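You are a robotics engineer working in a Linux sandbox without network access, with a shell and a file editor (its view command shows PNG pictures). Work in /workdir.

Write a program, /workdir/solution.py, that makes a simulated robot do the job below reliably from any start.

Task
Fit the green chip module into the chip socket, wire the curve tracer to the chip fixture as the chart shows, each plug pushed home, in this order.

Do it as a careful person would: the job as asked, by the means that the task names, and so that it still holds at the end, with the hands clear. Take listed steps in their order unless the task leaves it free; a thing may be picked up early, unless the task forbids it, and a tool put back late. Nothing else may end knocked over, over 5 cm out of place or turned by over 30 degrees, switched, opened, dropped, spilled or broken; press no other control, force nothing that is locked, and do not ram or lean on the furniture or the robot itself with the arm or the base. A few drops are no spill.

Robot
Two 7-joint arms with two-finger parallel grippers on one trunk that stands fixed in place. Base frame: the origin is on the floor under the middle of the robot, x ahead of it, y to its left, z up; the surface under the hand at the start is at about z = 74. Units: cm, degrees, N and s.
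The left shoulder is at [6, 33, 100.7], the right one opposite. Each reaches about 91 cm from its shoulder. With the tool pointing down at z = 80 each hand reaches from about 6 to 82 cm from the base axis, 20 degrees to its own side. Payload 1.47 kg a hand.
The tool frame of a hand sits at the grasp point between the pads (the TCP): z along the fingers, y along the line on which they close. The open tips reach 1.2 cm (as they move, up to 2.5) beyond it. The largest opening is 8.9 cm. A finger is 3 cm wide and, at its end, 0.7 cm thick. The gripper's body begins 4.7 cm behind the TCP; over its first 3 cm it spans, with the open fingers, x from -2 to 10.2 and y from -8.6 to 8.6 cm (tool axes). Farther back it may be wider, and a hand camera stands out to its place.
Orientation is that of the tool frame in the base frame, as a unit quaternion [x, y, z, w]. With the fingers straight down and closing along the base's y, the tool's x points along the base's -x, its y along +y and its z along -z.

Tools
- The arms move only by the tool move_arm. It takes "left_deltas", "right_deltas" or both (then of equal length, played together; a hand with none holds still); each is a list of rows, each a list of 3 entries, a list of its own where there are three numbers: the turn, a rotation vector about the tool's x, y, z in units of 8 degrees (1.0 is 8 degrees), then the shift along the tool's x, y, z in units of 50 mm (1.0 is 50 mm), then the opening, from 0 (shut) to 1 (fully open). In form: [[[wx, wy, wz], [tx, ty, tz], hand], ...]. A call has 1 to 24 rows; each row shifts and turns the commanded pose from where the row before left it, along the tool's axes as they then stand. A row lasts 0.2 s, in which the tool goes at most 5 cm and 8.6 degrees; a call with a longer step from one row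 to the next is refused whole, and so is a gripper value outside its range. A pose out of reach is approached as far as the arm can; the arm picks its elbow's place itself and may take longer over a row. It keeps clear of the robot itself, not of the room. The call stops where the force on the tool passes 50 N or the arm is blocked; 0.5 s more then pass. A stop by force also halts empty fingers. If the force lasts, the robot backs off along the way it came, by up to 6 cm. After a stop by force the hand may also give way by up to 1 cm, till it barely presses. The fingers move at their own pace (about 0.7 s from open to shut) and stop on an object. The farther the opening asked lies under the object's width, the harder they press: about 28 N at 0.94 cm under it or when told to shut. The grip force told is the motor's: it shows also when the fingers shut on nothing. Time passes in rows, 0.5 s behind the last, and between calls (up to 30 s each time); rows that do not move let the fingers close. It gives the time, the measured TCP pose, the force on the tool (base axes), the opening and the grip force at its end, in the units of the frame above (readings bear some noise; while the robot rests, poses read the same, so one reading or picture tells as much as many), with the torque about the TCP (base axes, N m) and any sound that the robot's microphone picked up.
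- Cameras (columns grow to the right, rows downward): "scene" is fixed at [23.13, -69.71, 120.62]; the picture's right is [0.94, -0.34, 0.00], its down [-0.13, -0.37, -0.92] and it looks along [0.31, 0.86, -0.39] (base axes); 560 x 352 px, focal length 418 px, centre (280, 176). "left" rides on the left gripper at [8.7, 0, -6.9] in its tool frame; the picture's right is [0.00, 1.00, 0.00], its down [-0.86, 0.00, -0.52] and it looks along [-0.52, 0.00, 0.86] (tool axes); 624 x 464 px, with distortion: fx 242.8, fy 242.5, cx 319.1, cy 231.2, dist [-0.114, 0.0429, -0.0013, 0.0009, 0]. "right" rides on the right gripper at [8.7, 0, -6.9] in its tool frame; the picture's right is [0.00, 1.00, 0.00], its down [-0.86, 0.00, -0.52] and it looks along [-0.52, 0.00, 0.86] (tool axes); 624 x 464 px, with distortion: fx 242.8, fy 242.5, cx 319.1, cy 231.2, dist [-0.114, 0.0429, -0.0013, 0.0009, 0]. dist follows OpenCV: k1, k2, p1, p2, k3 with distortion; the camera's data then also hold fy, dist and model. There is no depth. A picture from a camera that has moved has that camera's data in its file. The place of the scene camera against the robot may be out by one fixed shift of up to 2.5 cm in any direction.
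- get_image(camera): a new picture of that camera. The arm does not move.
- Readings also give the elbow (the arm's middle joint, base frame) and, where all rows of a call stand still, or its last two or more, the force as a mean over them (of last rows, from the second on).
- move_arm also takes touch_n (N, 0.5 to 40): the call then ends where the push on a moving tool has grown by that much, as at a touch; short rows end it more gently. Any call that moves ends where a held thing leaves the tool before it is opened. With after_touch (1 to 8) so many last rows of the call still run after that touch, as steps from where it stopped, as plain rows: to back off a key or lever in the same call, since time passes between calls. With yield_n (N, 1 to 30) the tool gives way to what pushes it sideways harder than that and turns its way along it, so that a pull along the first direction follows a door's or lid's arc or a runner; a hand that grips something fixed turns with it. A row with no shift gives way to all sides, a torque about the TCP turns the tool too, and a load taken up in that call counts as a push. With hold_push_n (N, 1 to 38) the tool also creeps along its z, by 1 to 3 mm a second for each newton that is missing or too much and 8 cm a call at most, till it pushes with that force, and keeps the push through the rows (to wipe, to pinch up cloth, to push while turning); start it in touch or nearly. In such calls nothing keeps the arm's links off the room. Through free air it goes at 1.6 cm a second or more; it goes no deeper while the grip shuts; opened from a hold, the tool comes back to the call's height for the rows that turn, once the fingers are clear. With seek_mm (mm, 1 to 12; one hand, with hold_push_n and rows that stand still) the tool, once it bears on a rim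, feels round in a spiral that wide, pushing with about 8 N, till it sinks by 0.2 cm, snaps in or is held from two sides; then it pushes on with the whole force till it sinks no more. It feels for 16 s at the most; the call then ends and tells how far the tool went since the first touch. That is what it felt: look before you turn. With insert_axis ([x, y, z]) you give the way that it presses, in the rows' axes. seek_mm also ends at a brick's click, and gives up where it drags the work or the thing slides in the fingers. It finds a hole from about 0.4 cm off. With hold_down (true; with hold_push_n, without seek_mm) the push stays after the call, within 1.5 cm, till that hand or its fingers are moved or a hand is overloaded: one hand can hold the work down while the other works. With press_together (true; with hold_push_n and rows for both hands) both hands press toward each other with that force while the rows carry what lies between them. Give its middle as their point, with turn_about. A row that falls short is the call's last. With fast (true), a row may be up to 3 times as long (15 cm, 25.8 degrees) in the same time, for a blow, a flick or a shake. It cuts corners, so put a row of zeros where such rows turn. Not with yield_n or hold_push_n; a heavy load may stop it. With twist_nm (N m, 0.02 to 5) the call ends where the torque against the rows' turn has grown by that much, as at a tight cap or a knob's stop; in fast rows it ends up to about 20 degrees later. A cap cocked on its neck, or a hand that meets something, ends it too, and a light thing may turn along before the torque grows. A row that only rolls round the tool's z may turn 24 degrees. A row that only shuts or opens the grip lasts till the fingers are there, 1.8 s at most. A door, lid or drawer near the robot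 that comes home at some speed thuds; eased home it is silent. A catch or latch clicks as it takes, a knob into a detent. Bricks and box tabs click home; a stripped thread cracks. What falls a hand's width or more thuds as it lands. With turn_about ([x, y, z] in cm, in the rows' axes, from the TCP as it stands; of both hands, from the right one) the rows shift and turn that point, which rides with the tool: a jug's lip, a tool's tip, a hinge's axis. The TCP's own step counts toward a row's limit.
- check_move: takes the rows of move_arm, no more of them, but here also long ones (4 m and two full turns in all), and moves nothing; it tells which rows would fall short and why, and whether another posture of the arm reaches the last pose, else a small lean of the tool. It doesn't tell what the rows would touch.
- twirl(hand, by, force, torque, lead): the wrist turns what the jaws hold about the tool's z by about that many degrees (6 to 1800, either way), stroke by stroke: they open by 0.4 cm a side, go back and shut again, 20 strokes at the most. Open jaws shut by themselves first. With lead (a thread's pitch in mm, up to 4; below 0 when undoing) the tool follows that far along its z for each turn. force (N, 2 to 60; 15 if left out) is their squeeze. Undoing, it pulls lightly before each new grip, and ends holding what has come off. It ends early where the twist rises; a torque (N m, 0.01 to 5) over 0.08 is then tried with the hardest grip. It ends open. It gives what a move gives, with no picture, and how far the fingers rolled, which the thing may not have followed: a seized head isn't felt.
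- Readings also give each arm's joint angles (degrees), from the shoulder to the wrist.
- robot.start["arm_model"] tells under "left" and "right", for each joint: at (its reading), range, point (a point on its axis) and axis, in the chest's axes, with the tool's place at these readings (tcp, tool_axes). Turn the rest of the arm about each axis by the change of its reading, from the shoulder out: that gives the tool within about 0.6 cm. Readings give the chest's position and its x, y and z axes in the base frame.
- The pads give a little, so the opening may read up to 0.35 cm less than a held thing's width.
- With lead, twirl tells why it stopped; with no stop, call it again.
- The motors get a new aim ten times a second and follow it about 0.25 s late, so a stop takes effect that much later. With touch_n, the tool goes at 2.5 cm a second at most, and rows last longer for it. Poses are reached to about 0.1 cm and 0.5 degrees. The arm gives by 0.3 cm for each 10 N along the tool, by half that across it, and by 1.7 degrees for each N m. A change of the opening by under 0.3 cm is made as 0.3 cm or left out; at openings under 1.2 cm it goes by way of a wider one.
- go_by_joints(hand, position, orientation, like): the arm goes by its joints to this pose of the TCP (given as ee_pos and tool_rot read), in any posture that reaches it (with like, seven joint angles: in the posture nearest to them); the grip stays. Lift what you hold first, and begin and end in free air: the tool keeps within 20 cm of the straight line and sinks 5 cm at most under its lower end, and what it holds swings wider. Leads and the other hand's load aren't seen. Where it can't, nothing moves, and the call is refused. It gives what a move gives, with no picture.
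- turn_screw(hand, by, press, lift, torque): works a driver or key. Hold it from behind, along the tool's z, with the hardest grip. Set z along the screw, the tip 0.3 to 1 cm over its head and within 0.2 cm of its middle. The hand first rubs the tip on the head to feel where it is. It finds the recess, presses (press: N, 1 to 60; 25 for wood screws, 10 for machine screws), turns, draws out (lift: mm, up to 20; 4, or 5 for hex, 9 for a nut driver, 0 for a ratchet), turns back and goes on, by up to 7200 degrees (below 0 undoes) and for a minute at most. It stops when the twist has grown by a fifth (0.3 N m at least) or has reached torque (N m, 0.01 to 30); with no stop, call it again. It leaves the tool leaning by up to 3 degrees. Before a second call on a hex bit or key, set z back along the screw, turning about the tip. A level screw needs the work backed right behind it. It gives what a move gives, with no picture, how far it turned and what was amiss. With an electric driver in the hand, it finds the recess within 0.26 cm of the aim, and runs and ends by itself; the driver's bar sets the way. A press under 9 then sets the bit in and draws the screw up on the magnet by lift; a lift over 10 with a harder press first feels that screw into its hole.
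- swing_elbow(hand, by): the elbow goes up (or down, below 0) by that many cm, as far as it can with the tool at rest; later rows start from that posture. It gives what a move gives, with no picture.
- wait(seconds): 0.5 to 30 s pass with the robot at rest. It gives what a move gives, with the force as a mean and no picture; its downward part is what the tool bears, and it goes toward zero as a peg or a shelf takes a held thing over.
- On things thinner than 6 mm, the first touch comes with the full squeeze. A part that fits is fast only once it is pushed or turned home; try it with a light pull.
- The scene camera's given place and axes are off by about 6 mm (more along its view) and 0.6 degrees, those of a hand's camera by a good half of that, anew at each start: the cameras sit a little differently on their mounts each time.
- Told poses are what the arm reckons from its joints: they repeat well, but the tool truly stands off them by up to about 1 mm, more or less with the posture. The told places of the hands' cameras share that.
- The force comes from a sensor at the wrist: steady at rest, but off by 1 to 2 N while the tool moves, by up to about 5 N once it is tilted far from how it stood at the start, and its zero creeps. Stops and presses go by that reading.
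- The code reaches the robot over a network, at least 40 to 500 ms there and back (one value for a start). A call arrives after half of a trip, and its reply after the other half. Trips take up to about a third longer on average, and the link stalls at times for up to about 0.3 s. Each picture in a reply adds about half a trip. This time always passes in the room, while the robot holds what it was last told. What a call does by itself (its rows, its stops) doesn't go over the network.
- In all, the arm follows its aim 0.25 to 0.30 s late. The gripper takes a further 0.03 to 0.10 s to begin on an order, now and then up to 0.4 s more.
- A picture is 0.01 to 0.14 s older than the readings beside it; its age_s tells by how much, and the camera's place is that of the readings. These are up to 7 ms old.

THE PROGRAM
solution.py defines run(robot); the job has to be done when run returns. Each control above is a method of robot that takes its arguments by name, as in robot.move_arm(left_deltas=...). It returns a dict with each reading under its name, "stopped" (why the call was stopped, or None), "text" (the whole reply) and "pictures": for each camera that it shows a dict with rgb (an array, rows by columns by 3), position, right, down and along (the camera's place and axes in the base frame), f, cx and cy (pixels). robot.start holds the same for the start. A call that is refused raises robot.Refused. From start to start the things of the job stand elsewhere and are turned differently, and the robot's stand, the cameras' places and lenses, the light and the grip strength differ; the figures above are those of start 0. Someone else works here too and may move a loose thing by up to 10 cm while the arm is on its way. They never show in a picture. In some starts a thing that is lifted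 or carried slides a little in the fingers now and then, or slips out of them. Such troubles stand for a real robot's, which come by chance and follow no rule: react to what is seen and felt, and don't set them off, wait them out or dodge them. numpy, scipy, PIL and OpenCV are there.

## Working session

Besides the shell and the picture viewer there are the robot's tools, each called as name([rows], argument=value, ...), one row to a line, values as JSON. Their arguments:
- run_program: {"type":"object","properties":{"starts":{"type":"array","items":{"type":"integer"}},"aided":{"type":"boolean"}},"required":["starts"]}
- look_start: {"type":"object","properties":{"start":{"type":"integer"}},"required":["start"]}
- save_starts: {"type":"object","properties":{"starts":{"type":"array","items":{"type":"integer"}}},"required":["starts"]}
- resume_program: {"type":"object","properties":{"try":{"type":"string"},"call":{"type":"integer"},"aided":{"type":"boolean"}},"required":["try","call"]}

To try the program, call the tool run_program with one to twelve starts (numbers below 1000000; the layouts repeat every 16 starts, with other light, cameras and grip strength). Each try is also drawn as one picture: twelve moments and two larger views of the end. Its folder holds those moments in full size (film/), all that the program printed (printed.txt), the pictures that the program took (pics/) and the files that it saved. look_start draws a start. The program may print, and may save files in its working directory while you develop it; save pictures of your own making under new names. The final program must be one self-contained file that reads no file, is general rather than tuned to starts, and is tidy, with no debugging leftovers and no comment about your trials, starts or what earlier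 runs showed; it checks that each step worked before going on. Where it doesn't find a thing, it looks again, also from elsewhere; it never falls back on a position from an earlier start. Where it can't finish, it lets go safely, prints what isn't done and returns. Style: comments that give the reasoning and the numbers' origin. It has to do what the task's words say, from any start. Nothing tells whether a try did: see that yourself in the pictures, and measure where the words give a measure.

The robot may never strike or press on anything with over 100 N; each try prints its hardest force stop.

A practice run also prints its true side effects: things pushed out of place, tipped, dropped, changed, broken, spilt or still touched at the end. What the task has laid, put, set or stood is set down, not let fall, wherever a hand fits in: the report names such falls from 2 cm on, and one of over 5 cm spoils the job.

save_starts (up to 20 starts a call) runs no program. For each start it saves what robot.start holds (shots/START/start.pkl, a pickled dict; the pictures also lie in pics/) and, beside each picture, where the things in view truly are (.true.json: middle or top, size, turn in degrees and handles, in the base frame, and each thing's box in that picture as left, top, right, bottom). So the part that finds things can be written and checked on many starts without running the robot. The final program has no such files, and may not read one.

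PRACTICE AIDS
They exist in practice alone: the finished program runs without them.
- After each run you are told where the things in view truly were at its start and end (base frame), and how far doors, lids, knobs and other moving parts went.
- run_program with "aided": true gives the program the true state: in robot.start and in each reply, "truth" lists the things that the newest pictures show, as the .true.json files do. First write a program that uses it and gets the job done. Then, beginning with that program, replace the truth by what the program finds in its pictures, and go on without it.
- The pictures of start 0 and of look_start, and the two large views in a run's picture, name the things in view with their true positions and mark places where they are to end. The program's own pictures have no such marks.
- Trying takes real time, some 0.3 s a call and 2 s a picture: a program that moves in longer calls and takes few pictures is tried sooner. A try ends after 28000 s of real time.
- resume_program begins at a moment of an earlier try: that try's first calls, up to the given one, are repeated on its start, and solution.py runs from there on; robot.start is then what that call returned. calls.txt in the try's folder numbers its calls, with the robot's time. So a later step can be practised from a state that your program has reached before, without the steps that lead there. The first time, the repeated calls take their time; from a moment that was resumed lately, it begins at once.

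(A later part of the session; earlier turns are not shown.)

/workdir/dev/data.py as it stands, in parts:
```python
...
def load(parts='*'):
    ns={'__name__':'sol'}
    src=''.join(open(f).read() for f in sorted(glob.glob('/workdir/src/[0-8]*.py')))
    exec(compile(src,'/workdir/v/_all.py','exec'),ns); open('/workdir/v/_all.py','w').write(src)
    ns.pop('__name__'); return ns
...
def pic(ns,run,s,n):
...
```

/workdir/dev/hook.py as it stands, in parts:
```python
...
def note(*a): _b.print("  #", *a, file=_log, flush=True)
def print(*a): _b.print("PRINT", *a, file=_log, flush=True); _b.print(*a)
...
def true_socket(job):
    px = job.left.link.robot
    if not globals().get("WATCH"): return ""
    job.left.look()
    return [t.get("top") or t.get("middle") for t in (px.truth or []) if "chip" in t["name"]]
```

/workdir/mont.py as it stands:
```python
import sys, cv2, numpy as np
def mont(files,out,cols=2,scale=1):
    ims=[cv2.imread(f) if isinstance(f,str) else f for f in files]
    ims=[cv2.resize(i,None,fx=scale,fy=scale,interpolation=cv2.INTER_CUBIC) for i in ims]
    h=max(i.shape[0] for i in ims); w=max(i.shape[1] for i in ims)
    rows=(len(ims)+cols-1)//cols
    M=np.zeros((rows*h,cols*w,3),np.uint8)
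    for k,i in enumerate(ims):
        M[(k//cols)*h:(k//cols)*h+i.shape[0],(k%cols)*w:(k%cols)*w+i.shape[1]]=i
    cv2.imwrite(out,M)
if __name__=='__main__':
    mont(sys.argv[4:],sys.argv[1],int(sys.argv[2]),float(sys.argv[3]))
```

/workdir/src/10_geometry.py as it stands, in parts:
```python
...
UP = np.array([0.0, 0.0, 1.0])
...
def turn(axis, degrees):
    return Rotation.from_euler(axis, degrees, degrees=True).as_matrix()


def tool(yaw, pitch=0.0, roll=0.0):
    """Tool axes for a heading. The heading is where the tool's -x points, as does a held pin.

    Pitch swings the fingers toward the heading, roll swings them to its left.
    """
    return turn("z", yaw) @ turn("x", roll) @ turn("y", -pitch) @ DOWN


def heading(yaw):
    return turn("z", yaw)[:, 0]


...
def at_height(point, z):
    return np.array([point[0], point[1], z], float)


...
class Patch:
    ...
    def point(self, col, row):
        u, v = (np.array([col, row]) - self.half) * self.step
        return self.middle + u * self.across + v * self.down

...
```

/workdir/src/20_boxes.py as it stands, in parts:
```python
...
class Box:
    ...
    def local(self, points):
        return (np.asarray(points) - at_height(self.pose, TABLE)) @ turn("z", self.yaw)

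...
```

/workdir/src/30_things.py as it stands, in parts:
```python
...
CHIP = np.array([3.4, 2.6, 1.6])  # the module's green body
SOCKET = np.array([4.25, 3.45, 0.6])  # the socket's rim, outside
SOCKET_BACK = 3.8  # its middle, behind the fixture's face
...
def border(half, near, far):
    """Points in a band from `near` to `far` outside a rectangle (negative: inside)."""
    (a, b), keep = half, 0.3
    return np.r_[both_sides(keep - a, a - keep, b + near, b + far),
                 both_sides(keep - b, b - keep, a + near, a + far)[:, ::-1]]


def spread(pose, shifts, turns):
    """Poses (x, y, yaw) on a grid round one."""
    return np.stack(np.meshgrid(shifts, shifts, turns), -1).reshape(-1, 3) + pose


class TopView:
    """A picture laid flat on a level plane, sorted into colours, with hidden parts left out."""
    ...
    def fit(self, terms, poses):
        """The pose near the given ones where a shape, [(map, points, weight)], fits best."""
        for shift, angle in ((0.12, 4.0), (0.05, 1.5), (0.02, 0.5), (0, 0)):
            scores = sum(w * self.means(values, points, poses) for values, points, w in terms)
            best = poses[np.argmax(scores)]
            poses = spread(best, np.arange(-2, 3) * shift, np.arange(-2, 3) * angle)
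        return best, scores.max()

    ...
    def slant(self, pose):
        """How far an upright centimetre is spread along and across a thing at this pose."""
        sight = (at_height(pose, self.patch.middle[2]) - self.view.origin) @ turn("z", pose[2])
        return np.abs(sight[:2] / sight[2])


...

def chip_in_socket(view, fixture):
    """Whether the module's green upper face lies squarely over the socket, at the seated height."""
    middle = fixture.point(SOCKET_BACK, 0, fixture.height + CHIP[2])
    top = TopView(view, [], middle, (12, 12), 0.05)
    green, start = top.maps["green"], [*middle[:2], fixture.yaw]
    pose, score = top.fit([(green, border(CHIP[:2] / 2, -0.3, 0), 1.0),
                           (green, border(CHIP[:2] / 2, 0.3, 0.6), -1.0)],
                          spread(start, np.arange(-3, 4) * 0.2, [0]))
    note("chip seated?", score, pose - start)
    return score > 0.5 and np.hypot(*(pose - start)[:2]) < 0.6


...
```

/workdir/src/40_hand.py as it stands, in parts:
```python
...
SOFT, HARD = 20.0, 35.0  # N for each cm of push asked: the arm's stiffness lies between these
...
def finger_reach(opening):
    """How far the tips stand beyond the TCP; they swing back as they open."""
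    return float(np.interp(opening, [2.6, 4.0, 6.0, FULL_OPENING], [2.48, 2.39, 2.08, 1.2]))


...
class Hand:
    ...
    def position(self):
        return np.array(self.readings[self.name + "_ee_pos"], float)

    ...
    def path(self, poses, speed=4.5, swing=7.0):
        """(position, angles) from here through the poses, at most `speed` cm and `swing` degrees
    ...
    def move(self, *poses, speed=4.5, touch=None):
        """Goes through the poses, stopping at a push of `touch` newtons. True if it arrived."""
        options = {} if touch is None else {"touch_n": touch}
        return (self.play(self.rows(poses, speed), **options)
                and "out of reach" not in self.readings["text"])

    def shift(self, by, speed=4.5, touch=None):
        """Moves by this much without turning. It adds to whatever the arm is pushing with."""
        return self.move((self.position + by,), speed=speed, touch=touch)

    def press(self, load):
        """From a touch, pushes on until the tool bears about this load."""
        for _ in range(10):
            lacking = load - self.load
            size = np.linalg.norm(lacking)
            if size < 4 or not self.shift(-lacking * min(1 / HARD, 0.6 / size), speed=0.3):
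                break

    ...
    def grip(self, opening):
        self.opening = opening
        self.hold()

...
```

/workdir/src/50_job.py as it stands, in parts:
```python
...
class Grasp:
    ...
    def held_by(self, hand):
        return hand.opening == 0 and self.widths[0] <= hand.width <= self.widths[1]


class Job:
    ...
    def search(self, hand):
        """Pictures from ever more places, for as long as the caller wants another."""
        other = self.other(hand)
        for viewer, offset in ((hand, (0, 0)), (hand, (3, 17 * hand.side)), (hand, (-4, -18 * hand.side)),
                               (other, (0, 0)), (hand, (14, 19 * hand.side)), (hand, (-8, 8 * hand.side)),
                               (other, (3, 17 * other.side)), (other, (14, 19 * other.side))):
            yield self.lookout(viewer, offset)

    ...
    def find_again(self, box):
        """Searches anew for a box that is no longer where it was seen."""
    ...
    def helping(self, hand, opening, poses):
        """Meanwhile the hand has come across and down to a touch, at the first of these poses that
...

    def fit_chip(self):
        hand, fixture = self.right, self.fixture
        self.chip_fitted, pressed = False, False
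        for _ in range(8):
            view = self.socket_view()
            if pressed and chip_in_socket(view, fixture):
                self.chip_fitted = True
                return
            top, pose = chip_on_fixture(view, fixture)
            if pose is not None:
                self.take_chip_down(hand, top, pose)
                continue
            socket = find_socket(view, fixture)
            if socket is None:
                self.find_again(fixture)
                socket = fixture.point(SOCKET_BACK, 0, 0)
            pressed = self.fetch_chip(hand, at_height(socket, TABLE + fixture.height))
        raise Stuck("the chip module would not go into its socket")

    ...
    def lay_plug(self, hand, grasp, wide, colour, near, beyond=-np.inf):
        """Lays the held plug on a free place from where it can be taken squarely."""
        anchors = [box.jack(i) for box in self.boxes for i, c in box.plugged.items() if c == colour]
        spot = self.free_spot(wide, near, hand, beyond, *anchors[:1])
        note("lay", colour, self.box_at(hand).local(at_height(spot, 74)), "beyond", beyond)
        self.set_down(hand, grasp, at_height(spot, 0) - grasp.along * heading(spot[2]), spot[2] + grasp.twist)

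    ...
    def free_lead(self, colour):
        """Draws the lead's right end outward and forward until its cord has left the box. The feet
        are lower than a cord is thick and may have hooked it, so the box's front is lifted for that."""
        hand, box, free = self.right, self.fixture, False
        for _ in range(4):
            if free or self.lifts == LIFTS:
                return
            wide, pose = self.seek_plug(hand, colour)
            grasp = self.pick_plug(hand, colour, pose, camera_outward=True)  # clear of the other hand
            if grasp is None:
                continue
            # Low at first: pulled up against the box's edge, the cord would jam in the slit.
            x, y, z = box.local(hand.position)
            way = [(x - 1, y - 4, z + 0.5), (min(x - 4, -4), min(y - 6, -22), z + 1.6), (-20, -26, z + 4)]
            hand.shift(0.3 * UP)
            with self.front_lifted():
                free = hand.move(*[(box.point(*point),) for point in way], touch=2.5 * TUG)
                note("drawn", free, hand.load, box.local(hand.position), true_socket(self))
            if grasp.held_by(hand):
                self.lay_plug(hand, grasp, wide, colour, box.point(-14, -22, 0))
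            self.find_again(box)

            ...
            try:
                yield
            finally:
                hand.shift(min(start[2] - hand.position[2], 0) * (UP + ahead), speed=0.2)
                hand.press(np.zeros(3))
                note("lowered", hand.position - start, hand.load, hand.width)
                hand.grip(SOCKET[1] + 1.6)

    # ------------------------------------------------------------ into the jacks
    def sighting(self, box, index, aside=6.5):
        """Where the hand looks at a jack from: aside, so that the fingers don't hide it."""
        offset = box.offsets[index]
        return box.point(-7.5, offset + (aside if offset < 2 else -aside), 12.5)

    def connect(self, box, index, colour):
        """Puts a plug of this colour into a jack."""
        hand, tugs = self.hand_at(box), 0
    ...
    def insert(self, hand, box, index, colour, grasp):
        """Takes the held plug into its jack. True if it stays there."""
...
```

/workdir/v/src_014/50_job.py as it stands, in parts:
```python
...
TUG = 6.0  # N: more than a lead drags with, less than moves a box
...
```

```bash
cd /workdir && ./lg 033 126 | cut -c1-220 | head -120
```

```text
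1 [2/2] R grip/get_bearings 1  [50.64, -1.91, 104.71] F [0.0, 0.0, -0.1] w 0.0 j [17, 14, 21, -142]  
2 [4/6] R unwind/get_bearings 0  [35.96, -14.03, 95.99] F [-0.1, 0.3, 0.0] w 0.0 j [73, -45, -28, -95]  
3 [6/8] L grip/get_bearings 1  [45.5, 34.65, 113.29] F [0.0, 0.4, 0.4] w 0.0 j [-76, -31, 53, 155]  
4 [12/17] L unwind/get_bearings 0  [36.04, 25.96, 96.0] F [0.4, 0.4, -0.3] w 0.0 j [55, -72, -34, -119]  
5 PIC 1 left locate/get_bearings
6 [14/25] L travel/locate/get_bearings 5  [50.98, 33.37, 87.85] F [0.1, 0.2, -0.6] w 0.0 j [75, -44, -82, -114]  
7 PIC 2 left locate/get_bearings
8 [16/31] L travel/locate/get_bearings 5  [52.09, 38.14, 87.06] F [0.6, 0.1, 0.4] w 0.0 j [96, -46, -92, -150]  
9 PIC 3 left locate/get_bearings
10 [18/36] L travel/locate/get_bearings 3  [48.57, 41.28, 99.56] F [0.4, 0.2, 0.2] w 0.0 j [80, -45, -70, -157]  
11 PIC 4 left locate/get_bearings
  # curve tracer [60.14 33.44  0.09] mount [0.15 0.31 0.29] [ 0.11  0.   -0.05] miss 0.051058727662763204
12 PIC 5 right locate/get_bearings
13 [22/53] R travel/locate/get_bearings 6  [49.67, 4.37, 87.93] F [0.1, 0.2, 0.0] w 0.0 j [76, 17, -32, -97]  
14 PIC 6 right locate/get_bearings
15 [24/60] R travel/locate/get_bearings 6  [50.8, -0.4, 86.98] F [0.6, -0.1, 0.3] w 0.0 j [49, 22, -15, -149]  
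16 PIC 7 right locate/get_bearings
17 [27/65] R travel/locate/get_bearings 3  [47.43, -3.55, 99.39] F [0.0, -0.2, -0.1] w 0.0 j [49, 7, -14, -145]  
18 PIC 8 right locate/get_bearings
  # chip fixture [58.17  4.15  1.28] mount [-0.07 -0.03  0.58] [-0.1  -0.32 -0.26] miss 0.038135420007876064
19 [29/73] R travel/get_bearings 7  [52.3, -3.94, 107.02] F [-0.2, 0.4, -0.2] w 0.0 j [48, -9, -8, -108]  
20 PIC 9 right get_bearings
PRINT Chart: red to jack 2, yellow to jack 3, green to jack 8, blue to jack 6, black to jack 5
21 [32/84] R travel/socket_view/fit_chip 6  [62.11, 4.26, 95.25] F [-0.2, -0.3, 0.8] w 0.0 j [38, 42, -8, -149]  
22 PIC 10 right socket_view/fit_chip
23 [34/91] R travel/lookout/search 4  [47.29, -4.1, 99.37] F [-0.2, 0.1, 0.1] w 0.0 j [41, 5, -7, -146]  
24 PIC 11 right lookout/search/fetch_chip/fit_chip
25 check every row is in reach
26 [40/107] R travel/hover/fetch_chip 24  [35.69, -11.96, 89.05] F [0.1, -0.2, 0.0] w 0.0 j [37, -14, -2, 22]  
27 PIC 12 right hover/fetch_chip/fit_chip
  # chip [ 36.26 -11.98  14.  ] socket [3.82 0.05 8.2 ] lean 0.0
28 [42/113] R travel/take/fetch_chip 1  [36.28, -11.96, 87.03] F [0.1, -0.1, 0.0] w 3.79 j [37, -11, -2, 22]  
29 [46/117] R take/fetch_chip 2 {'touch_n': 6.0} [36.17, -12.04, 79.67] F [-0.1, -0.4, -0.1] w 3.79 j [37, 0, -2, 21]  
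30 [47/120] R take/fetch_chip 1  [36.29, -11.98, 78.87] F [0.0, -0.1, -0.1] w 3.79 j [37, 2, -2, 21]  
31 [48/124] R take/fetch_chip 4 {'touch_n': 4} [36.28, -11.99, 77.3] F [0.1, -0.4, 0.0] w 3.79 j [37, 4, -2, 21]  
  # take [ 36.26 -11.98  77.28] ((194.0), 0.0, 0) short 0.03
32 [50/125] R grip/take/fetch_chip 1  [36.27, -11.99, 77.3] F [0.0, -0.4, 0.2] w 2.6 j [37, 4, -2, 21]  
33 [55/138] R seat_chip/fetch_chip/fit_chip 24  [57.68, 1.63, 87.48] F [-0.1, -0.5, -0.3] w 2.6 j [29, 35, 7, -117]  
34 [57/142] R seat_chip/fetch_chip/fit_chip 4  [61.97, 4.42, 87.45] F [0.2, -0.4, -0.2] w 2.6 j [27, 48, 12, -144]  
35 [58/144] R seat_chip/fetch_chip/fit_chip 1  [61.99, 4.27, 86.79] F [0.2, -0.3, -0.3] w 2.6 j [27, 47, 11, -143]  
36 [58/147] R seat_chip/fetch_chip 1  [61.99, 4.29, 86.46] F [0.2, -0.3, -0.1] w 2.6 j [27, 47, 11, -143]  
37 [60/154] R seat_chip/fetch_chip 5 {'touch_n': 3} [61.96, 4.26, 85.59] F [0.2, -0.3, 0.4] w 2.6 j [27, 48, 11, -143] STOP 
  # chip touch [-0.01 -0.02  0.09]
38 [61/157] R seat_chip/fetch_chip 1  [61.96, 4.26, 85.59] F [-0.2, -0.5, 0.2] w 2.6 j [27, 48, 11, -143]  
39 [62/160] R grip/seat_chip/fetch_chip 1  [61.96, 4.26, 85.59] F [-0.1, -0.3, 0.0] w 3.79 j [27, 48, 11, -143]  
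40 [63/161] R seat_chip/fetch_chip 1  [61.95, 4.22, 88.14] F [0.0, -0.3, 0.1] w 3.79 j [27, 47, 12, -143]  
41 [64/163] R grip/seat_chip/fetch_chip 1  [61.95, 4.22, 88.14] F [0.1, -0.2, -0.1] w 0.0 j [27, 47, 12, -143]  
42 [67/169] R seat_chip/fetch_chip 9 {'touch_n': 4} [62.01, 4.28, 86.62] F [0.2, -0.5, 0.7] w 0.0 j [27, 48, 12, -143] STOP 
43 [68/173] R press/seat_chip 3  [62.02, 4.29, 86.59] F [-2.1, -1.4, 7.6] w 0.0 j [26, 47, 12, -143]  
44 [69/175] R press/seat_chip 2  [62.0, 4.28, 86.55] F [-3.4, -3.3, 14.3] w 0.0 j [26, 47, 12, -143]  
45 [70/181] R press/seat_chip 2  [62.02, 4.31, 86.56] F [-2.0, -1.5, 16.1] w 0.0 j [26, 47, 12, -143]  
46 [71/183] R press/seat_chip 1  [62.02, 4.31, 86.54] F [-2.0, -1.7, 18.9] w 0.0 j [26, 47, 12, -143]  
47 [72/186] R press/seat_chip 1  [62.01, 4.32, 86.53] F [-1.3, -1.9, 19.7] w 0.0 j [26, 47, 12, -143]  
48 [73/189] R press/seat_chip 1  [62.0, 4.32, 86.52] F [-1.3, -1.3, 21.8] w 0.0 j [26, 46, 12, -143]  
  # chip pressed 1.8036179499843001 [-1.5 -1.  21.9]
49 [74/193] R seat_chip/fetch_chip 1  [61.64, 4.03, 87.58] F [0.1, 0.1, -0.7] w 0.0 j [26, 46, 12, -143]  
50 [75/195] R travel/socket_view/fit_chip 2  [61.93, 4.22, 95.04] F [-0.7, 0.4, -0.4] w 0.0 j [27, 42, 13, -143]  
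51 PIC 13 right socket_view/fit_chip
  # chip seated? 0.69140947 [-0.3  -0.03  1.5 ]
52 [78/198] R travel/lookout/free_leads 7  [50.69, -21.01, 99.41] F [0.3, -0.6, -0.5] w 0.0 j [6, -2, 9, -166]  
53 PIC 14 right lookout/free_leads
54 [80/204] R travel/lookout/search 4  [47.5, -4.21, 99.55] F [0.2, -0.3, 0.0] w 0.0 j [16, 6, 19, -144]  
55 PIC 15 right lookout/search/seek_plug/free_lead/free_leads
56 check every row is in reach
57 [85/210] R travel/hover/pick_plug 12  [65.63, -15.22, 87.0] F [-0.1, 0.0, -0.3] w 2.2 j [16, 35, 1, -86]  
58 PIC 16 right hover/pick_plug/free_lead/free_leads
  # yellow wide [ 65.76 -15.24 283.  ] near [([ 65.88, -15.32, 279.  ])]
  # grasp {'cost': (1.800000047683716), 'position': ([ 65.79, -14.73,  76.58]), 'angles': ((459.0), 0, 0), 'opening': 2.2, 'widths': (1.0, 1.35), 'square': False, 'along': 0.6, 'twist': 0.0}
59 [91/224] R travel/take/pick_plug 24  [65.74, -14.69, 86.88] F [0.1, -0.3, 0.0] w 2.2 j [37, 38, -27, 67]  
60 [93/227] R travel/take/pick_plug 3  [65.76, -14.67, 86.95] F [0.3, -0.4, 0.0] w 2.2 j [40, 39, -30, 86]  
61 [97/234] R take/pick_plug 2 {'touch_n': 6.0} [65.85, -14.73, 78.94] F [0.1, -0.3, -0.1] w 2.2 j [38, 45, -27, 84]  
62 [98/235] R take/pick_plug 1  [65.72, -14.73, 78.22] F [0.2, -0.3, -0.1] w 2.2 j [38, 46, -27, 84]  
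63 [99/238] R take/pick_plug 5 {'touch_n': 4} [65.74, -14.78, 76.56] F [0.1, -0.3, 0.0] w 2.2 j [37, 47, -26, 83]  
  # take [ 65.79 -14.73  76.58] ((459.0), 0, 0) short 0.07
64 [100/241] R grip/take/pick_plug 1  [65.74, -14.78, 76.58] F [0.1, -0.4, 0.2] w 1.25 j [37, 47, -26, 83]  
65 [101/246] R free_lead/free_leads 1  [65.78, -14.74, 76.81] F [0.5, -0.4, -0.8] w 1.25 j [39, 48, -28, 83]  
66 [102/250] L travel/helping 1  [49.14, 41.41, 99.52] F [0.1, 0.1, 0.5] w 0.0 j [82, -44, -72, -157]  
67 [103/253] L unwind/helping/front_lifted 0  [49.12, 41.46, 99.51] F [0.1, 0.2, 0.3] w 0.0 j [81, -43, -72, -158]  
68 check every row is in reach
69 [107/272] L helping/front_lifted 16  [60.52, 4.04, 86.49] F [0.1, 0.4, -0.4] w 5.0 j [161, -37, -122, -96]  
70 [110/281] L helping 7 {'touch_n': 4} [60.73, 4.19, 84.8] F [0.2, 0.0, 0.5] w 5.0 j [162, -39, -124, -95] STOP 
71 [111/284] L front_lifted 1  [60.73, 4.19, 84.81] F [0.0, 0.1, -0.1] w 5.0 j [162, -39, -124, -95]  
72 [112/288] L grip/front_lifted 1  [60.74, 4.24, 84.95] F [-0.9, 1.7, 3.1] w 3.44 j [162, -39, -123, -95]  
73 [113/291] L front_lifted 1  [60.79, 4.24, 84.97] F [-7.3, 2.9, 2.1] w 3.44 j [162, -40, -123, -95]  
  # lifting [0.05 0.   0.02] [-7.4  2.5  2.5] [ 0.94 29.66 -0.01] 3.44 
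74 [114/293] L front_lifted 1  [60.8, 4.25, 85.01] F [-7.1, -0.1, -3.4] w 3.44 j [161, -40, -123, -96]  
  # lifting [0.06 0.01 0.06] [-7.2 -0.5 -3. ] [ 0.95 29.43 -0.01] 3.44 
75 [115/298] L front_lifted 1  [60.85, 4.25, 85.01] F [-9.7, 1.0, -4.7] w 3.44 j [161, -40, -123, -96]  
  # lifting [0.11 0.01 0.06] [-9.8  0.6 -4.3] [ 0.94 29.07 -0.01] 3.44 
76 [116/302] L front_lifted 1  [60.93, 4.23, 85.07] F [-8.1, -0.2, -8.3] w 3.44 j [161, -40, -123, -97]  
  # lifting [ 0.19 -0.01  0.12] [-8.2 -0.6 -7.9] [ 0.92 28.96 -0.12] 3.44 
77 [117/307] L front_lifted 1  [61.05, 4.24, 85.17] F [-6.9, -1.2, -10.9] w 3.44 j [161, -40, -123, -97]  
  # lifting [0.31 0.   0.22] [ -7.   -1.6 -10.5] [ 0.78 28.96 -0.2 ] 3.44 
78 [118/310] L front_lifted 1  [61.3, 4.23, 85.49] F [-6.9, 0.2, -10.5] w 3.44 j [161, -40, -122, -98]  
  # lifting [ 0.56 -0.01  0.54] [ -7.   -0.2 -10.1] [ 0.81 29.07 -0.09] 3.44 
79 [119/316] L front_lifted 1  [62.06, 4.32, 86.53] F [0.3, 0.0, -0.4] w 2.84 j [161, -40, -122, -98] STOP stopped in row 1 (left hand): the held thing left the tool; the commanded pose is now the measured one
  # lifting [1.32 0.08 1.58] [ 0.2 -0.4  0. ] [ 0.92 30.27 -0.13] 2.84 
80 [121/327] R free_lead/free_leads 8 {'touch_n': 15.0} [64.99, -15.1, 76.88] F [0.4, 2.4, -1.2] w 1.25 j [38, 46, -27, 80] STOP 
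  # drawn False [ 0.2  2.7 -1.1] [  6.39 -19.4    2.88] 
81 [124/347] L front_lifted 12  [60.92, 4.29, 85.73] F [5.1, 0.2, 9.9] w 2.84 j [161, -39, -122, -94]  
82 [125/353] L press/front_lifted 2  [60.88, 4.28, 85.74] F [3.2, 0.3, 6.5] w 2.84 j [161, -39, -122, -95]  
83 [126/358] L press/front_lifted 1  [60.9, 4.29, 85.74] F [1.3, 0.1, 4.2] w 2.84 j [160, -39, -122, -95]  
84 [127/363] L press/front_lifted 1  [60.9, 4.3, 85.74] F [1.7, 0.8, 3.2] w 2.84 j [160, -39, -122, -95]  
  # lowered [0.16 0.06 0.79] [1.6 0.4 3.6] 2.84
85 [128/368] L grip/front_lifted 1  [60.79, 4.25, 85.54] F [0.4, 0.2, -0.5] w 5.04 j [161, -39, -122, -95]  
86 [132/384] L helping/front_lifted 16  [49.25, 41.49, 99.57] F [0.4, 0.3, 0.4] w 5.04 j [80, -41, -73, -160]  
87 [133/388] L unwind/helping/front_lifted 0  [49.12, 41.4, 99.54] F [0.3, -0.1, 0.3] w 5.04 j [85, -51, -71, -154]  
  # lay yellow [-14. -22.   0.] beyond -inf
88 [135/397] R set_down/lay_plug/free_lead 6 {'touch_n': 6.0} [64.82, -14.68, 77.94] F [0.5, 1.7, -2.5] w 1.2 j [39, 44, -27, 81] STOP 
89 [136/403] R set_down/lay_plug 1  [64.79, -14.77, 77.85] F [0.5, 2.3, -2.5] w 1.2 j [39, 44, -28, 81]  
90 [138/418] R set_down/lay_plug 4 {'touch_n': 3} [64.86, -15.03, 76.57] F [0.0, -2.8, 0.3] w 1.2 j [38, 46, -27, 81] STOP 
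91 [139/422] R grip/set_down/lay_plug 1  [64.83, -14.87, 76.57] F [0.3, -0.3, 0.0] w 2.2 j [38, 46, -27, 81]  
92 [144/430] R travel/find_again/free_lead 24  [50.13, -4.56, 92.05] F [-0.1, -0.5, -0.2] w 2.2 j [41, 27, -5, -26]  
93 [148/436] R travel/find_again/free_lead 17  [38.17, 3.69, 96.02] F [0.1, -0.1, 0.2] w 2.2 j [49, -6, 9, -91]  
94 PIC 17 right find_again/free_lead/free_leads
  # find again chip fixture [-0.13 -0.06 -0.65]
95 [151/440] R travel/lookout/search 6  [47.17, -4.01, 99.46] F [0.1, -0.2, 0.0] w 2.2 j [41, 5, -6, -145]  
96 PIC 18 right lookout/search/seek_plug/free_lead/free_leads
97 check every row is in reach
98 [154/447] R travel/hover/pick_plug 12  [64.91, -15.51, 87.01] F [0.1, 0.0, -0.2] w 2.2 j [33, 35, -21, -90]  
```

```bash
cd /workdir && ls runs | tail -3; cat runs/034*/log.txt | grep -E "#" | cut -c1-230 | head -70; cat dev/hook.py
```

```text
033_start126
033_start127
034_start126
  # === trial lean 30 opening 2.8 follow 1 push 11.0
  # grip force 17.0 [None, [62.0, 4.3, 82.3]]
  # lifting [ 0.02 -0.02 -0.02] [-7.   2.6  2.7] [-0.08  0.15  0.04] 29.7 3.44 [None, [62.0, 4.3, 82.3]]
  # lifting [ 0.02 -0.01 -0.02] [-7.3 -0.2 -2.5] [0.04 0.2  0.16] 29.7 3.44 [None, [62.0, 4.3, 82.3]]
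  # lifting [ 0.03 -0.    0.  ] [-7.8 -1.6 -5.4] [0.04 0.22 0.2 ] 29.5 3.44 [None, [62.0, 4.3, 82.3]]
  # lifting [0.17 0.01 0.14] [-8.8 -0.1 -7.4] [-0.06  0.23  0.16] 29.9 3.44 [None, [62.0, 4.3, 82.3]]
  # lifting [0.34 0.02 0.3 ] [-7.2 -1.3 -9. ] [-0.04  0.21  0.12] 31.4 3.44 [None, [62.0, 4.3, 82.3]]
  # lifting [ 0.53 -0.01  0.52] [-6.1 -0.5 -9.8] [-0.1   0.19 -0.05] 32.8 3.44 [None, [62.0, 4.2, 82.3]]
  # lifting [1.48 0.02 1.65] [-0.3 -0.3 -0.1] [ 0.01 -0.02  0.01] 35.6 2.84 [None, [62.0, 4.3, 82.3]]
  # lowered [None, [62.0, 4.3, 82.3]]
  # [58.09  4.11  1.5 ]
  # === trial lean 30 opening 0 follow 0 push 11.0
  # grip force 27.6 [None, [62.0, 4.3, 82.3]]
  # lifting [ 0.02 -0.01  0.02] [-5.4  1.8  0.8] [-0.02  0.05  0.08] 29.7 3.44 [None, [62.0, 4.2, 82.3]]
  # lifting [ 0.03 -0.    0.04] [-9.   0.9 -2. ] [0.03 0.23 0.25] 29.4 3.44 [None, [62.0, 4.3, 82.3]]
  # lifting [0.04 0.01 0.06] [-8.2 -0.9 -6.6] [-0.34  0.22 -0.1 ] 29.1 3.44 [None, [62.0, 4.3, 82.3]]
  # lifting [ 0.05 -0.    0.09] [-9.5 -1.6 -9.3] [0.03 0.21 0.14] 29.0 3.44 [None, [62.1, 4.3, 82.3]]
  # lifting [0.35 0.02 0.3 ] [ -5.8  -0.9 -10.1] [-0.08  0.13  0.02] 29.1 3.44 [None, [62.3, 4.3, 82.5]]
  # lifting [0.57 0.03 0.48] [ -6.3  -1.3 -10.4] [-0.09  0.27  0.  ] 28.9 3.44 [None, [62.5, 4.3, 82.7]]
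  # lifting [0.87 0.02 0.72] [ -4.9  -0.8 -11.6] [-0.11  0.25 -0.01] 28.9 3.44 [None, [62.8, 4.3, 82.8]]
  # lifting [1.24 0.04 0.98] [ -5.3  -0.4 -11.2] [-0.08  0.22  0.  ] 29.0 3.44 [None, [63.2, 4.3, 83.0]]
  # lifting [1.5  0.07 1.14] [ -4.4  -1.3 -12.3] [-0.09  0.19  0.  ] 29.0 3.44 [None, [63.4, 4.3, 83.1]]
  # lifting [1.84 0.04 1.36] [  0.2  -3.  -18.3] [-0.12  0.06  0.  ] 29.0 3.44 [None, [63.7, 4.3, 83.3]]
  # after 10 s [1.82 0.04 1.37] [ -0.4  -2.8 -18.6] 3.44 [None, [63.7, 4.3, 83.3]]
  # lowered [None, [62.0, 4.3, 82.3]]
  # [58.14  4.11  1.58]
  # === trial lean 15 opening 2.8 follow 1 push 11.0
  # grip force 17.2 [None, [62.0, 4.2, 82.3]]
  # lifting [ 0.01 -0.    0.02] [-6.8  1.5  4.2] [0.01 0.13 0.1 ] 15.0 3.44 [None, [62.0, 4.2, 82.3]]
  # lifting [ 0.06 -0.02  0.04] [-9.4 -0.   1.9] [0.03 0.22 0.23] 14.7 3.44 [None, [62.0, 4.2, 82.3]]
  # lifting [ 0.07 -0.01  0.04] [-8.6 -1.2 -3. ] [-0.17  0.3   0.16] 15.5 3.44 [None, [62.0, 4.2, 82.3]]
  # lifting [ 0.1  -0.02  0.06] [-9.8 -0.1 -4.9] [-0.2   0.29  0.12] 15.3 3.44 [None, [62.0, 4.2, 82.3]]
  # lifting [ 0.26 -0.01  0.19] [-8.2 -2.3 -7.6] [-0.09  0.21  0.19] 15.9 3.44 [None, [62.0, 4.2, 82.3]]
  # lifting [0.39 0.01 0.32] [-7.2 -1.7 -8.5] [-0.1   0.19  0.14] 17.0 3.44 [None, [62.1, 4.2, 82.3]]
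  # lifting [0.59 0.   0.53] [-7.7 -0.5 -8.7] [-0.01  0.15 -0.01] 18.2 3.44 [None, [62.1, 4.2, 82.3]]
  # lifting [ 1.31 -0.02  1.64] [-0.5 -0.2  0.2] [-0.01  0.02  0.  ] 20.7 2.84 [None, [62.0, 4.2, 82.3]]
  # lowered [None, [62.0, 4.2, 82.3]]
  # [58.16  4.09  1.61]
  # === trial lean 0 opening 2.8 follow 1 push 11.0
  # grip force 16.7 [None, [62.0, 4.2, 82.3]]
  # lifting [ 0.04 -0.01  0.02] [-5.6  1.4  1.1] [-0.01  0.1   0.09] -0.6 3.44 [None, [62.0, 4.2, 82.3]]
  # lifting [ 0.04 -0.01  0.02] [-9.4  0.7 -0.6] [0.04 0.33 0.23] -0.5 3.44 [None, [62.0, 4.2, 82.3]]
  # lifting [ 0.07 -0.01  0.06] [-9.7  0.3 -4.6] [-0.22  0.34  0.18] -0.6 3.44 [None, [62.0, 4.2, 82.3]]
  # lifting [ 0.14 -0.    0.07] [-7.1 -2.5 -9.7] [-0.13  0.27  0.17] 0.3 3.44 [None, [62.1, 4.3, 82.3]]
  # lifting [ 0.17 -0.01  0.1 ] [ -9.2  -1.1 -11.7] [-0.12  0.28  0.18] 0.1 3.44 [None, [62.1, 4.3, 82.3]]
  # lifting [0.34 0.04 0.21] [ -8.1  -1.5 -13.5] [-0.05  0.3   0.1 ] 0.8 3.44 [None, [62.2, 4.3, 82.3]]
  # lifting [0.57 0.06 0.42] [ -6.7  -1.  -15.2] [-0.03  0.27  0.14] 1.5 3.44 [None, [62.3, 4.3, 82.4]]
  # lifting [ 1.44 -0.06  1.97] [-0.2  0.  -0.1] [0.02 0.06 0.  ] 5.0 2.84 [None, [62.2, 4.3, 82.3]]
  # lowered [None, [62.2, 4.3, 82.3]]
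  # [58.32  4.23  1.32]


# ======================================================================== DEV ONLY
import builtins as _b, pickle as _pk, time as _tm, traceback as _tb, inspect as _ins
_log = open("log.txt", "w")
np.set_printoptions(precision=2, suppress=True, linewidth=200)
def note(*a): _b.print("  #", *a, file=_log, flush=True)
def print(*a): _b.print("PRINT", *a, file=_log, flush=True); _b.print(*a)
class _Proxy:
    def __init__(s, r): s._r = r; s.start = r.start; s.Refused = r.Refused; s.n = 0; s.k = 0; s.truth = r.start.get("truth"); s.t0 = _tm.time()
    def _who(s):
        return "/".join(f.function for f in _ins.stack(0)[2:9] if f.function not in ("play", "move", "call", "run", "_real_run", "<module>", "_run_code", "_run_module_as_main", "wire", "wire_box", "hold", "shift", "look", "ask", "do", "__enter__", "__exit__"))[:46]
    def __getattr__(s, name):
        def call(**kw):
            s.k += 1
            try: r = getattr(s._r, name)(**kw)
            except s.Refused as e:
                note("REFUSED", name, e); raise
            if name == "get_image":
                s.n += 1; s.truth = r.get("truth"); cam = kw["camera"]; p = dict(r["pictures"][cam])
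                p["png"] = cv2.imencode(".png", p.pop("rgb")[..., ::-1])[1]
                job = globals().get("_job")
                st = None if job is None else dict(boxes=[(b.pose, dict(b.plugged)) for b in job.boxes], hands={h.name: (h.mount.copy(), h.width, h.position, h.axes, None if h.fingers is None else np.packbits(h.fingers)) for h in job.hands})
                _pk.dump(dict(pic=p, cam=cam, truth=s.truth, state=st), open(f"p{s.n:03d}.pkl", "wb"))
                _b.print(f"{s.k} PIC {s.n} {cam} {s._who()}", file=_log, flush=True)
            elif name == "check_move":
                _b.print(s.k, "check", r["text"][:160].replace("\n", " "), file=_log, flush=True)
            else:
                h = kw.get("hand") or ("left" if "left_deltas" in kw else "right")
                o = {k: v for k, v in kw.items() if k not in ("left_deltas", "right_deltas", "hand", "like", "position", "orientation")}
                ex = [l for l in r["text"].split("\n") if l and not l.startswith(("left_", "right_", "chest", "time_s"))]
                ex = " | ".join(l[:150] for l in ex if "as much as was asked" not in l and "joints allow a turn" not in l)
                _b.print(s.k, f"[{r['time_s']:.0f}/{_tm.time()-s.t0:.0f}]", h[0].upper(), s._who(), len(kw.get(h + "_deltas", [])), o or "", r[h + "_ee_pos"], "F", r[h + "_contact_force"], "w", r[h + "_gripper_width"], "j", [round(r[h + "_joint angles"][i]) for i in (0, 1, 2, 6)], "STOP" if r["stopped"] else "", ex, file=_log, flush=True)
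            return r
        return call
_init = Job.__init__
def _init2(self, robot):
    global _job
    _init(self, robot); _job = self
Job.__init__ = _init2
_real_run = run
def run(robot):
    try: (globals().get("experiment") or _real_run)(_Proxy(robot))
    except Exception:
        _tb.print_exc(file=_log); _log.flush(); raise

def true_socket(job):
    px = job.left.link.robot
    if not globals().get("WATCH"): return ""
    job.left.look()
    return [t.get("top") or t.get("middle") for t in (px.truth or []) if "chip" in t["name"]]
```

```bash
cd /workdir && cp -r src v/src_033 && python3 - <<'E'
import re
p='src/50_job.py'; s=open(p).read()
old=s[s.index('            with self.front_lifted():\n'):s.index('    # ------------------------------------------------------------ into the jacks')]
new='''            with self.front_lifted() as lifted:
                free = hand.move(*[(box.point(*point),) for point in way], touch=2.5 * TUG if lifted else TUG)
                note("drawn", lifted, free, hand.load, box.local(hand.position), true_socket(self))
            if grasp.held_by(hand):
                self.lay_plug(hand, grasp, wide, colour, box.point(-14, -22, 0))
            self.find_again(box)
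            self.fit_chip(pressed=True)  # fingers that slip off the rim may catch the module

    @contextmanager
    def front_lifted(self):
        """Meanwhile the left hand has the fixture by the socket's rim and tips it on its rear feet.
        The rim is only 0.6 high, too little for the 20 N of a straight lift. Pushing back as well
        halves that, and a leaning hand holds with its corners, between which the box can turn.
        Gives whether the front is up."""
        hand, box, ahead = self.left, self.fixture, heading(self.fixture.yaw)
        corner = box.point(SOCKET_BACK - 1.3, 0, box.height)
        poses = [(corner - tool(box.yaw, lean) @ [1.5, 0, finger_reach(SOCKET[1])], box.yaw, lean)
                 for lean in (30, 40)]

        def holding():
            return abs(hand.width - SOCKET[1]) < 0.3

        self.lifts += 1
        with self.helping(hand, SOCKET[1] + 1.6, poses) as arrived:
            if arrived:
                hand.shift(0.05 * UP)
                hand.grip(0)
                note("rim grip", hand.readings["left_gripper_force"])
            start = hand.position
            for _ in range(12):
                lift, back = (hand.position - start) @ np.c_[UP, ahead]
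                if lift > 0.75 or not holding():  # at 0.75 the front feet are a cord higher
                    break
                # Tipping takes the rim back by 1.5 for each centimetre up; the rest is sliding.
                push = 11.0 if back - 1.5 * lift < 1.0 else 4.0
                hand.shift(at_height(np.clip((hand.load + push * ahead) / SOFT, -0.4, 0.4), 0.25))
                note("lifting", hand.position - start, hand.load, hand.angles, hand.width, true_socket(self))
            try:
                yield holding()
            finally:
                if holding():
                    hand.shift(min(start[2] - hand.position[2], 0) * (UP + ahead), speed=0.2)
                    hand.press(np.zeros(3))
                note("lowered", hand.position - start, hand.load, hand.width)
                hand.grip(SOCKET[1] + 1.6)

'''
s=s.replace(old,new)
s=s.replace('''    def fit_chip(self):
        hand, fixture = self.right, self.fixture
        self.chip_fitted, pressed = False, False
''','''    def fit_chip(self, pressed=False):
        """Sees to it that the module is in its socket; `pressed` if it may be there already."""
        hand, fixture = self.right, self.fixture
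        self.chip_fitted = False
''')
open(p,'w').write(s)
E
grep -h "chip seated" runs/03[0-3]*/log.txt | awk '{print $4,$5,$6,$7,$8}' | tr -d '[]' | sort | awk '{print}' | column -c 200 | head -40
```

```text
bash: column: command not found
```

```bash
cd /workdir && grep -h "chip seated" runs/03[0-3]*/log.txt | tr -d '[]' | awk '{print $4,$5,$6,$7}' | python3 -c "
import sys,numpy as np
a=np.array([[float(x) for x in l.split()] for l in sys.stdin]); np.set_printoptions(precision=2,suppress=True)
print(len(a)); print(a.min(0),a.mean(0),a.max(0),a.std(0)); print(np.sort(np.hypot(a[:,1],a[:,2]))[-10:]); print(np.sort(a[:,0])[:10])"; grep -h "chip pressed" runs/03[0-3]*/log.txt | awk '{printf "%.2f ", $4}'; echo; grep -h "heard" runs/033*/log.txt | grep -i chip | cut -c1-250 | head
```

```text
48
[ 0.66 -0.67 -0.74 -8.5 ] [ 0.77 -0.33 -0.02 -0.1 ] [ 0.86 -0.22  0.09  1.5 ] [0.04 0.07 0.12 1.52]
[0.35 0.36 0.36 0.37 0.37 0.37 0.37 0.43 0.52 1.  ]
[0.66 0.69 0.69 0.72 0.72 0.73 0.73 0.73 0.74 0.74]
1.82 1.90 1.75 1.77 1.80 1.76 1.54 1.84 1.74 1.80 1.75 1.82 1.84 1.77 1.77 1.77 1.75 1.76 1.73 1.77 1.81 1.74 1.80 1.63 
```

```bash
cd /workdir && grep "chip seated" runs/03[0-3]*/log.txt | tr -d '[]' | awk '{d=sqrt($6*$6+$7*$7); if (d>0.42) print}'; cat pv; grep -n "socket_view" runs/033_start126/log.txt | grep PIC; cat dev/data.py | head -60
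```

```text
runs/032_start98/log.txt:  # chip seated? 0.7609874 -0.5  -0.15  0.5 
runs/033_start126/log.txt:  # chip seated? 0.7219604 -0.67 -0.74 -8.5 
runs/033_start127/log.txt:  # chip seated? 0.66375154 -0.43  0.02  0.5 
#!/usr/bin/env python3
# pv run start n n n ... -> v/p.png (raw pictures)
import sys,pickle,cv2,numpy as np,os
run,s=int(sys.argv[1]),int(sys.argv[2]); ims=[]
for n in sys.argv[3:]:
    d=pickle.load(open(f'/workdir/runs/{run:03d}_start{s}/p{int(n):03d}.pkl','rb')); im=cv2.imdecode(d['pic']['png'],1)[:400]
    cv2.putText(im,n,(5,20),0,0.7,(255,0,255),2); ims.append(im)
c=int(os.environ.get('C',2 if len(ims)<5 else 3))
while len(ims)%c: ims.append(ims[0]*0)
cv2.imwrite('/workdir/v/p.png',np.vstack([np.hstack(ims[i:i+c]) for i in range(0,len(ims),c)]))
25:22 PIC 10 right socket_view/fit_chip
58:51 PIC 13 right socket_view/fit_chip
1377:1052 PIC 142 right socket_view
import sys,glob,pickle,numpy as np,cv2,importlib.util,os
sys.path.insert(0,'/workdir')
from mont import mont
np.set_printoptions(precision=2,suppress=True,linewidth=200)
def load(parts='*'):
    ns={'__name__':'sol'}
    src=''.join(open(f).read() for f in sorted(glob.glob('/workdir/src/[0-8]*.py')))
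    exec(compile(src,'/workdir/v/_all.py','exec'),ns); open('/workdir/v/_all.py','w').write(src)
    ns.pop('__name__'); return ns
RUNS={int(r.split('start')[1]):r for r in glob.glob('/workdir/runs/009_*')+glob.glob('/workdir/runs/010_*')}
def shot(s,name):
    f=glob.glob(f'{RUNS[s]}/snap_*_{name}.pkl')
    if not f: return None
    d=pickle.load(open(f[0],'rb')); return list(d['pictures'].values())[0],d['truth']
def truth(s):
    T={}
    for f in sorted(glob.glob(f'{RUNS[s]}/snap_*.pkl')):
        for t in pickle.load(open(f,'rb'))['truth']:
            L=T.setdefault(t['name'],[]); c=np.array(t.get('centre',t.get('top')))
            if not any(np.linalg.norm(c-np.array(o.get('centre',o.get('top'))))<2 for o in L): L.append(t)
    return T
def u8(a): return np.clip(a*200,0,255).astype(np.uint8)[...,::-1].copy() if a.ndim==3 else cv2.cvtColor(np.clip(a*200,0,255).astype(np.uint8),cv2.COLOR_GRAY2BGR)
def scene(ns,s):
    tp,fp,mounts,masks=pickle.load(open('/workdir/v/cal.pkl','rb'))[s]
    tr,fx=ns['make_boxes'](); tr.pose=tp; fx.pose=fp
    def view(name):
        sh=shot(s,name)
        if sh is None: return None
        h='L' if 'L' in name else 'R'; v=ns['View'](sh[0],mounts[h]); v.clear=masks[h]; return v
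    return tr,fx,view
def ticks(im,p,every=1):
    for a in np.arange(-60,61,every):
        c=int(round(a/p.step+p.half[0])); r=int(round(a/p.step+p.half[1])); n=10 if a%5==0 else 4
        if 0<=c<im.shape[1]: im[:n,c]=(255,0,255); im[::8,c]=(255,0,255) if a%5==0 else im[::8,c]
        if 0<=r<im.shape[0]: im[r,:n]=(255,0,255); im[r,::8]=(255,0,255) if a%5==0 else im[r,::8]
    return im
def pic(ns,run,s,n):
    d=pickle.load(open(f'/workdir/runs/{run:03d}_start{s}/p{n:03d}.pkl','rb')); p=dict(d['pic']); p['rgb']=cv2.imdecode(p['png'],1)[...,::-1].copy()
    boxes=ns['make_boxes']()
    for b,(pose,pl) in zip(boxes,d['state']['boxes']): b.pose=pose; b.plugged=pl
    mount,width,pos,axes,fing=d['state']['hands'][d['cam']][:5]
    v=ns['View'](p,mount)
    if fing is not None:
        class H: pass
        h=H(); h.fingers=np.unpackbits(fing).reshape(p['rgb'].shape[:2]); h.width=width; ns['Hand'].mask(h,v)
    v.truth=d['truth']; v.tcp=pos; v.tool=axes; v.width=width
    return v,boxes
```

```bash
cd /workdir && cat > v/t_seat.py <<'E'
import sys,re,glob; sys.path.insert(0,'/workdir/dev')
from data import *
ns=load(); ns['note']=lambda *a:None; globals().update({k:v for k,v in ns.items() if not k.startswith('__')})
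def new(view, fixture, h, k):
    middle = fixture.point(SOCKET_BACK, 0, fixture.height + h)
    top = TopView(view, [], middle, (12, 12), 0.05)
    green, start = top.maps["green"], [*middle[:2], fixture.yaw]
    half=(CHIP[:2]+k*top.slant(start))/2
    pose, score = top.fit([(green, border(half, -0.3, 0), 1.0), (green, border(half, 0.3, 0.6), -1.0)], spread(start, np.arange(-3, 4) * 0.2, [0]))
    return np.r_[score, pose-start]
out={}
for d in sorted(glob.glob('/workdir/runs/03[23]_*')):
    run,s=int(d.split('/')[-1][:3]),int(d.split('start')[1]); L=open(d+'/log.txt').read().split('\n')
    for i,l in enumerate(L):
        if 'chip seated' in l and (s,run)!=(126,33):
            n=int(re.search(r'PIC (\d+)',L[i-1]).group(1)); v,b=pic(ns,run,s,n)
            for key in ((1.6,0),(1.2,1.0),(1.1,1.0),(1.3,0.6)): out.setdefault(key,[]).append(new(v,b[1],*key))
for k,a in out.items():
    a=np.array(a); print(k,len(a),a.min(0),a.mean(0),a.max(0),a.std(0))
E
python3 v/t_seat.py
```

```text
(1.6, 0) 46 [ 0.66 -0.5  -0.15 -3.  ] [ 0.77 -0.32 -0.    0.04] [ 0.86 -0.22  0.09  1.5 ] [0.04 0.05 0.05 0.9 ]
(1.2, 1.0) 46 [ 0.67 -0.33 -0.15 -4.  ] [ 0.75 -0.14  0.01  0.04] [0.84 0.   0.09 3.5 ] [0.04 0.06 0.05 1.35]
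(1.1, 1.0) 46 [ 0.68 -0.27 -0.17 -3.  ] [ 0.76 -0.09  0.01  0.02] [0.85 0.   0.1  3.5 ] [0.04 0.05 0.05 1.37]
(1.3, 0.6) 46 [ 0.72 -0.33 -0.15 -2.  ] [ 0.79 -0.17  0.    0.16] [ 0.86 -0.03  0.1   2.5 ] [0.04 0.05 0.05 0.86]
```

```bash
cd /workdir && python3 - <<'E'
p='src/30_things.py'; s=open(p).read()
old=s[s.index('def chip_in_socket'):s.index('    note("chip seated?"')]
new='''def chip_in_socket(view, fixture):
    """Whether the part of the module that stands above the rim shows squarely over the socket."""
    middle = fixture.point(SOCKET_BACK, 0, fixture.height + (SOCKET[2] + CHIP[2]) / 2)
    top = TopView(view, [], middle, (12, 12), 0.05)
    green, start = top.maps["green"], [*middle[:2], fixture.yaw]
    half = (CHIP[:2] + (CHIP[2] - SOCKET[2]) * top.slant(start)) / 2
    pose, score = top.fit([(green, border(half, -0.3, 0), 1.0), (green, border(half, 0.3, 0.6), -1.0)],
                          spread(start, np.arange(-3, 4) * 0.2, [0]))
'''
s=s.replace(old,new); open(p,'w').write(s)
E
./lg 033 127 24 50 | cut -c1-260; cat dev/strip_notes.py
```

```text
21 [26/66] R travel/socket_view/fit_chip 4  [67.87, 4.03, 95.28] F [0.2, -0.2, -0.3] w 0.0 j [38, 43, -6, -139]  
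22 PIC 10 right socket_view/fit_chip
23 [30/73] R travel/lookout/search 4  [52.41, -2.81, 99.17] F [0.2, -0.3, -0.4] w 0.0 j [33, 15, 0, -147]  
24 PIC 11 right lookout/search/fetch_chip/fit_chip
25 check right hand would fall short: row 15, 16 (row 15: the arm is stretched; short by 2.4 cm and 34.0 degrees; another posture of the arm reaches the last pose)
  # limber 86.0 [33.2, 15.3, -0.2, 93.6, 0.1, 71.0, -147.1]
26 [31/81] R travel/limber/fetch_chip 1  [52.44, -2.71, 99.5] F [0.3, -0.2, -0.1] w 0.0 j [33, 15, 0, -147]  
27 [32/82] R unwind/limber/fetch_chip/fit_chip 0  [52.44, -2.72, 99.5] F [0.2, -0.3, -0.2] w 0.0 j [33, 15, 0, -147]  
28 check right hand would fall short: row 15, 16 (row 15: the arm is stretched; short by 2.4 cm and 34.0 degrees; another posture of the arm reaches the last pose)
  # limber 30.0 [33.3, 15.3, -0.2, 93.0, 0.1, 71.5, -147.0]
29 [33/86] R travel/limber/fetch_chip 1  [52.4, -2.82, 99.49] F [0.3, -0.3, -0.2] w 0.0 j [33, 15, 0, -147]  
30 [34/87] R unwind/limber/fetch_chip/fit_chip 0  [52.45, -2.71, 99.48] F [-0.3, -0.2, -0.3] w 0.0 j [25, 16, 10, -145]  
31 [40/95] R travel/hover/fetch_chip 24  [62.92, -9.93, 93.67] F [0.2, 0.0, -0.2] w 0.0 j [32, 31, -13, 6]  
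32 [45/104] R travel/hover/fetch_chip 20  [71.62, -15.91, 88.93] F [0.1, -0.3, 0.1] w 0.0 j [32, 53, -34, 130]  
33 PIC 12 right hover/fetch_chip/fit_chip
  # chip [ 71.05 -15.91  46.  ] socket [3.85 0.05 8.2 ] lean 11.407773592998481
34 [51/117] R travel/take/fetch_chip 24  [71.09, -16.09, 87.94] F [0.2, -0.2, -0.4] w 3.79 j [19, 53, -8, -25]  
35 [56/125] R travel/take/fetch_chip 24  [70.66, -16.03, 87.16] F [0.4, 0.7, 0.6] w 3.79 j [-13, 42, 37, -175]  
36 [58/129] R travel/take/fetch_chip 3  [70.71, -16.51, 87.05] F [0.5, -0.5, 0.1] w 3.79 j [-33, 87, 100, -175]  right hand out of reach, approached as far as the arm can: row 3 (row 3: joint 7 at its end (1 is at the shoulder); s
  # take [ 70.71 -16.27  77.47] ((46.0), 11.407773592998481, 0) short 9.58
37 [61/132] R travel/socket_view/fit_chip 7  [67.77, 4.21, 94.96] F [0.3, -0.2, 0.0] w 3.79 j [1, 74, 95, -117]  
38 PIC 13 right socket_view/fit_chip
39 [64/138] R travel/lookout/search 4  [52.37, -2.8, 99.54] F [0.3, -0.3, -0.1] w 2.2 j [-20, 74, 110, -108]  
40 PIC 14 right lookout/search/fetch_chip/fit_chip
41 check right hand would fall short: row 5 (row 5: the arm is stretched; short by 5.2 cm and 14.0 degrees; no clear posture reaches the last pose from here; it does wit
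  # limber 86.0 [-19.8, 74.3, 110.3, 87.0, -74.4, 110.5, -107.6]
42 [65/143] R travel/limber/fetch_chip 1  [52.37, -2.8, 99.53] F [0.3, -0.3, -0.1] w 2.2 j [-20, 74, 110, -107]  
import sys,re
sys.stdout.write(''.join(l for l in sys.stdin if not re.match(r'\s*note\(',l)))
```

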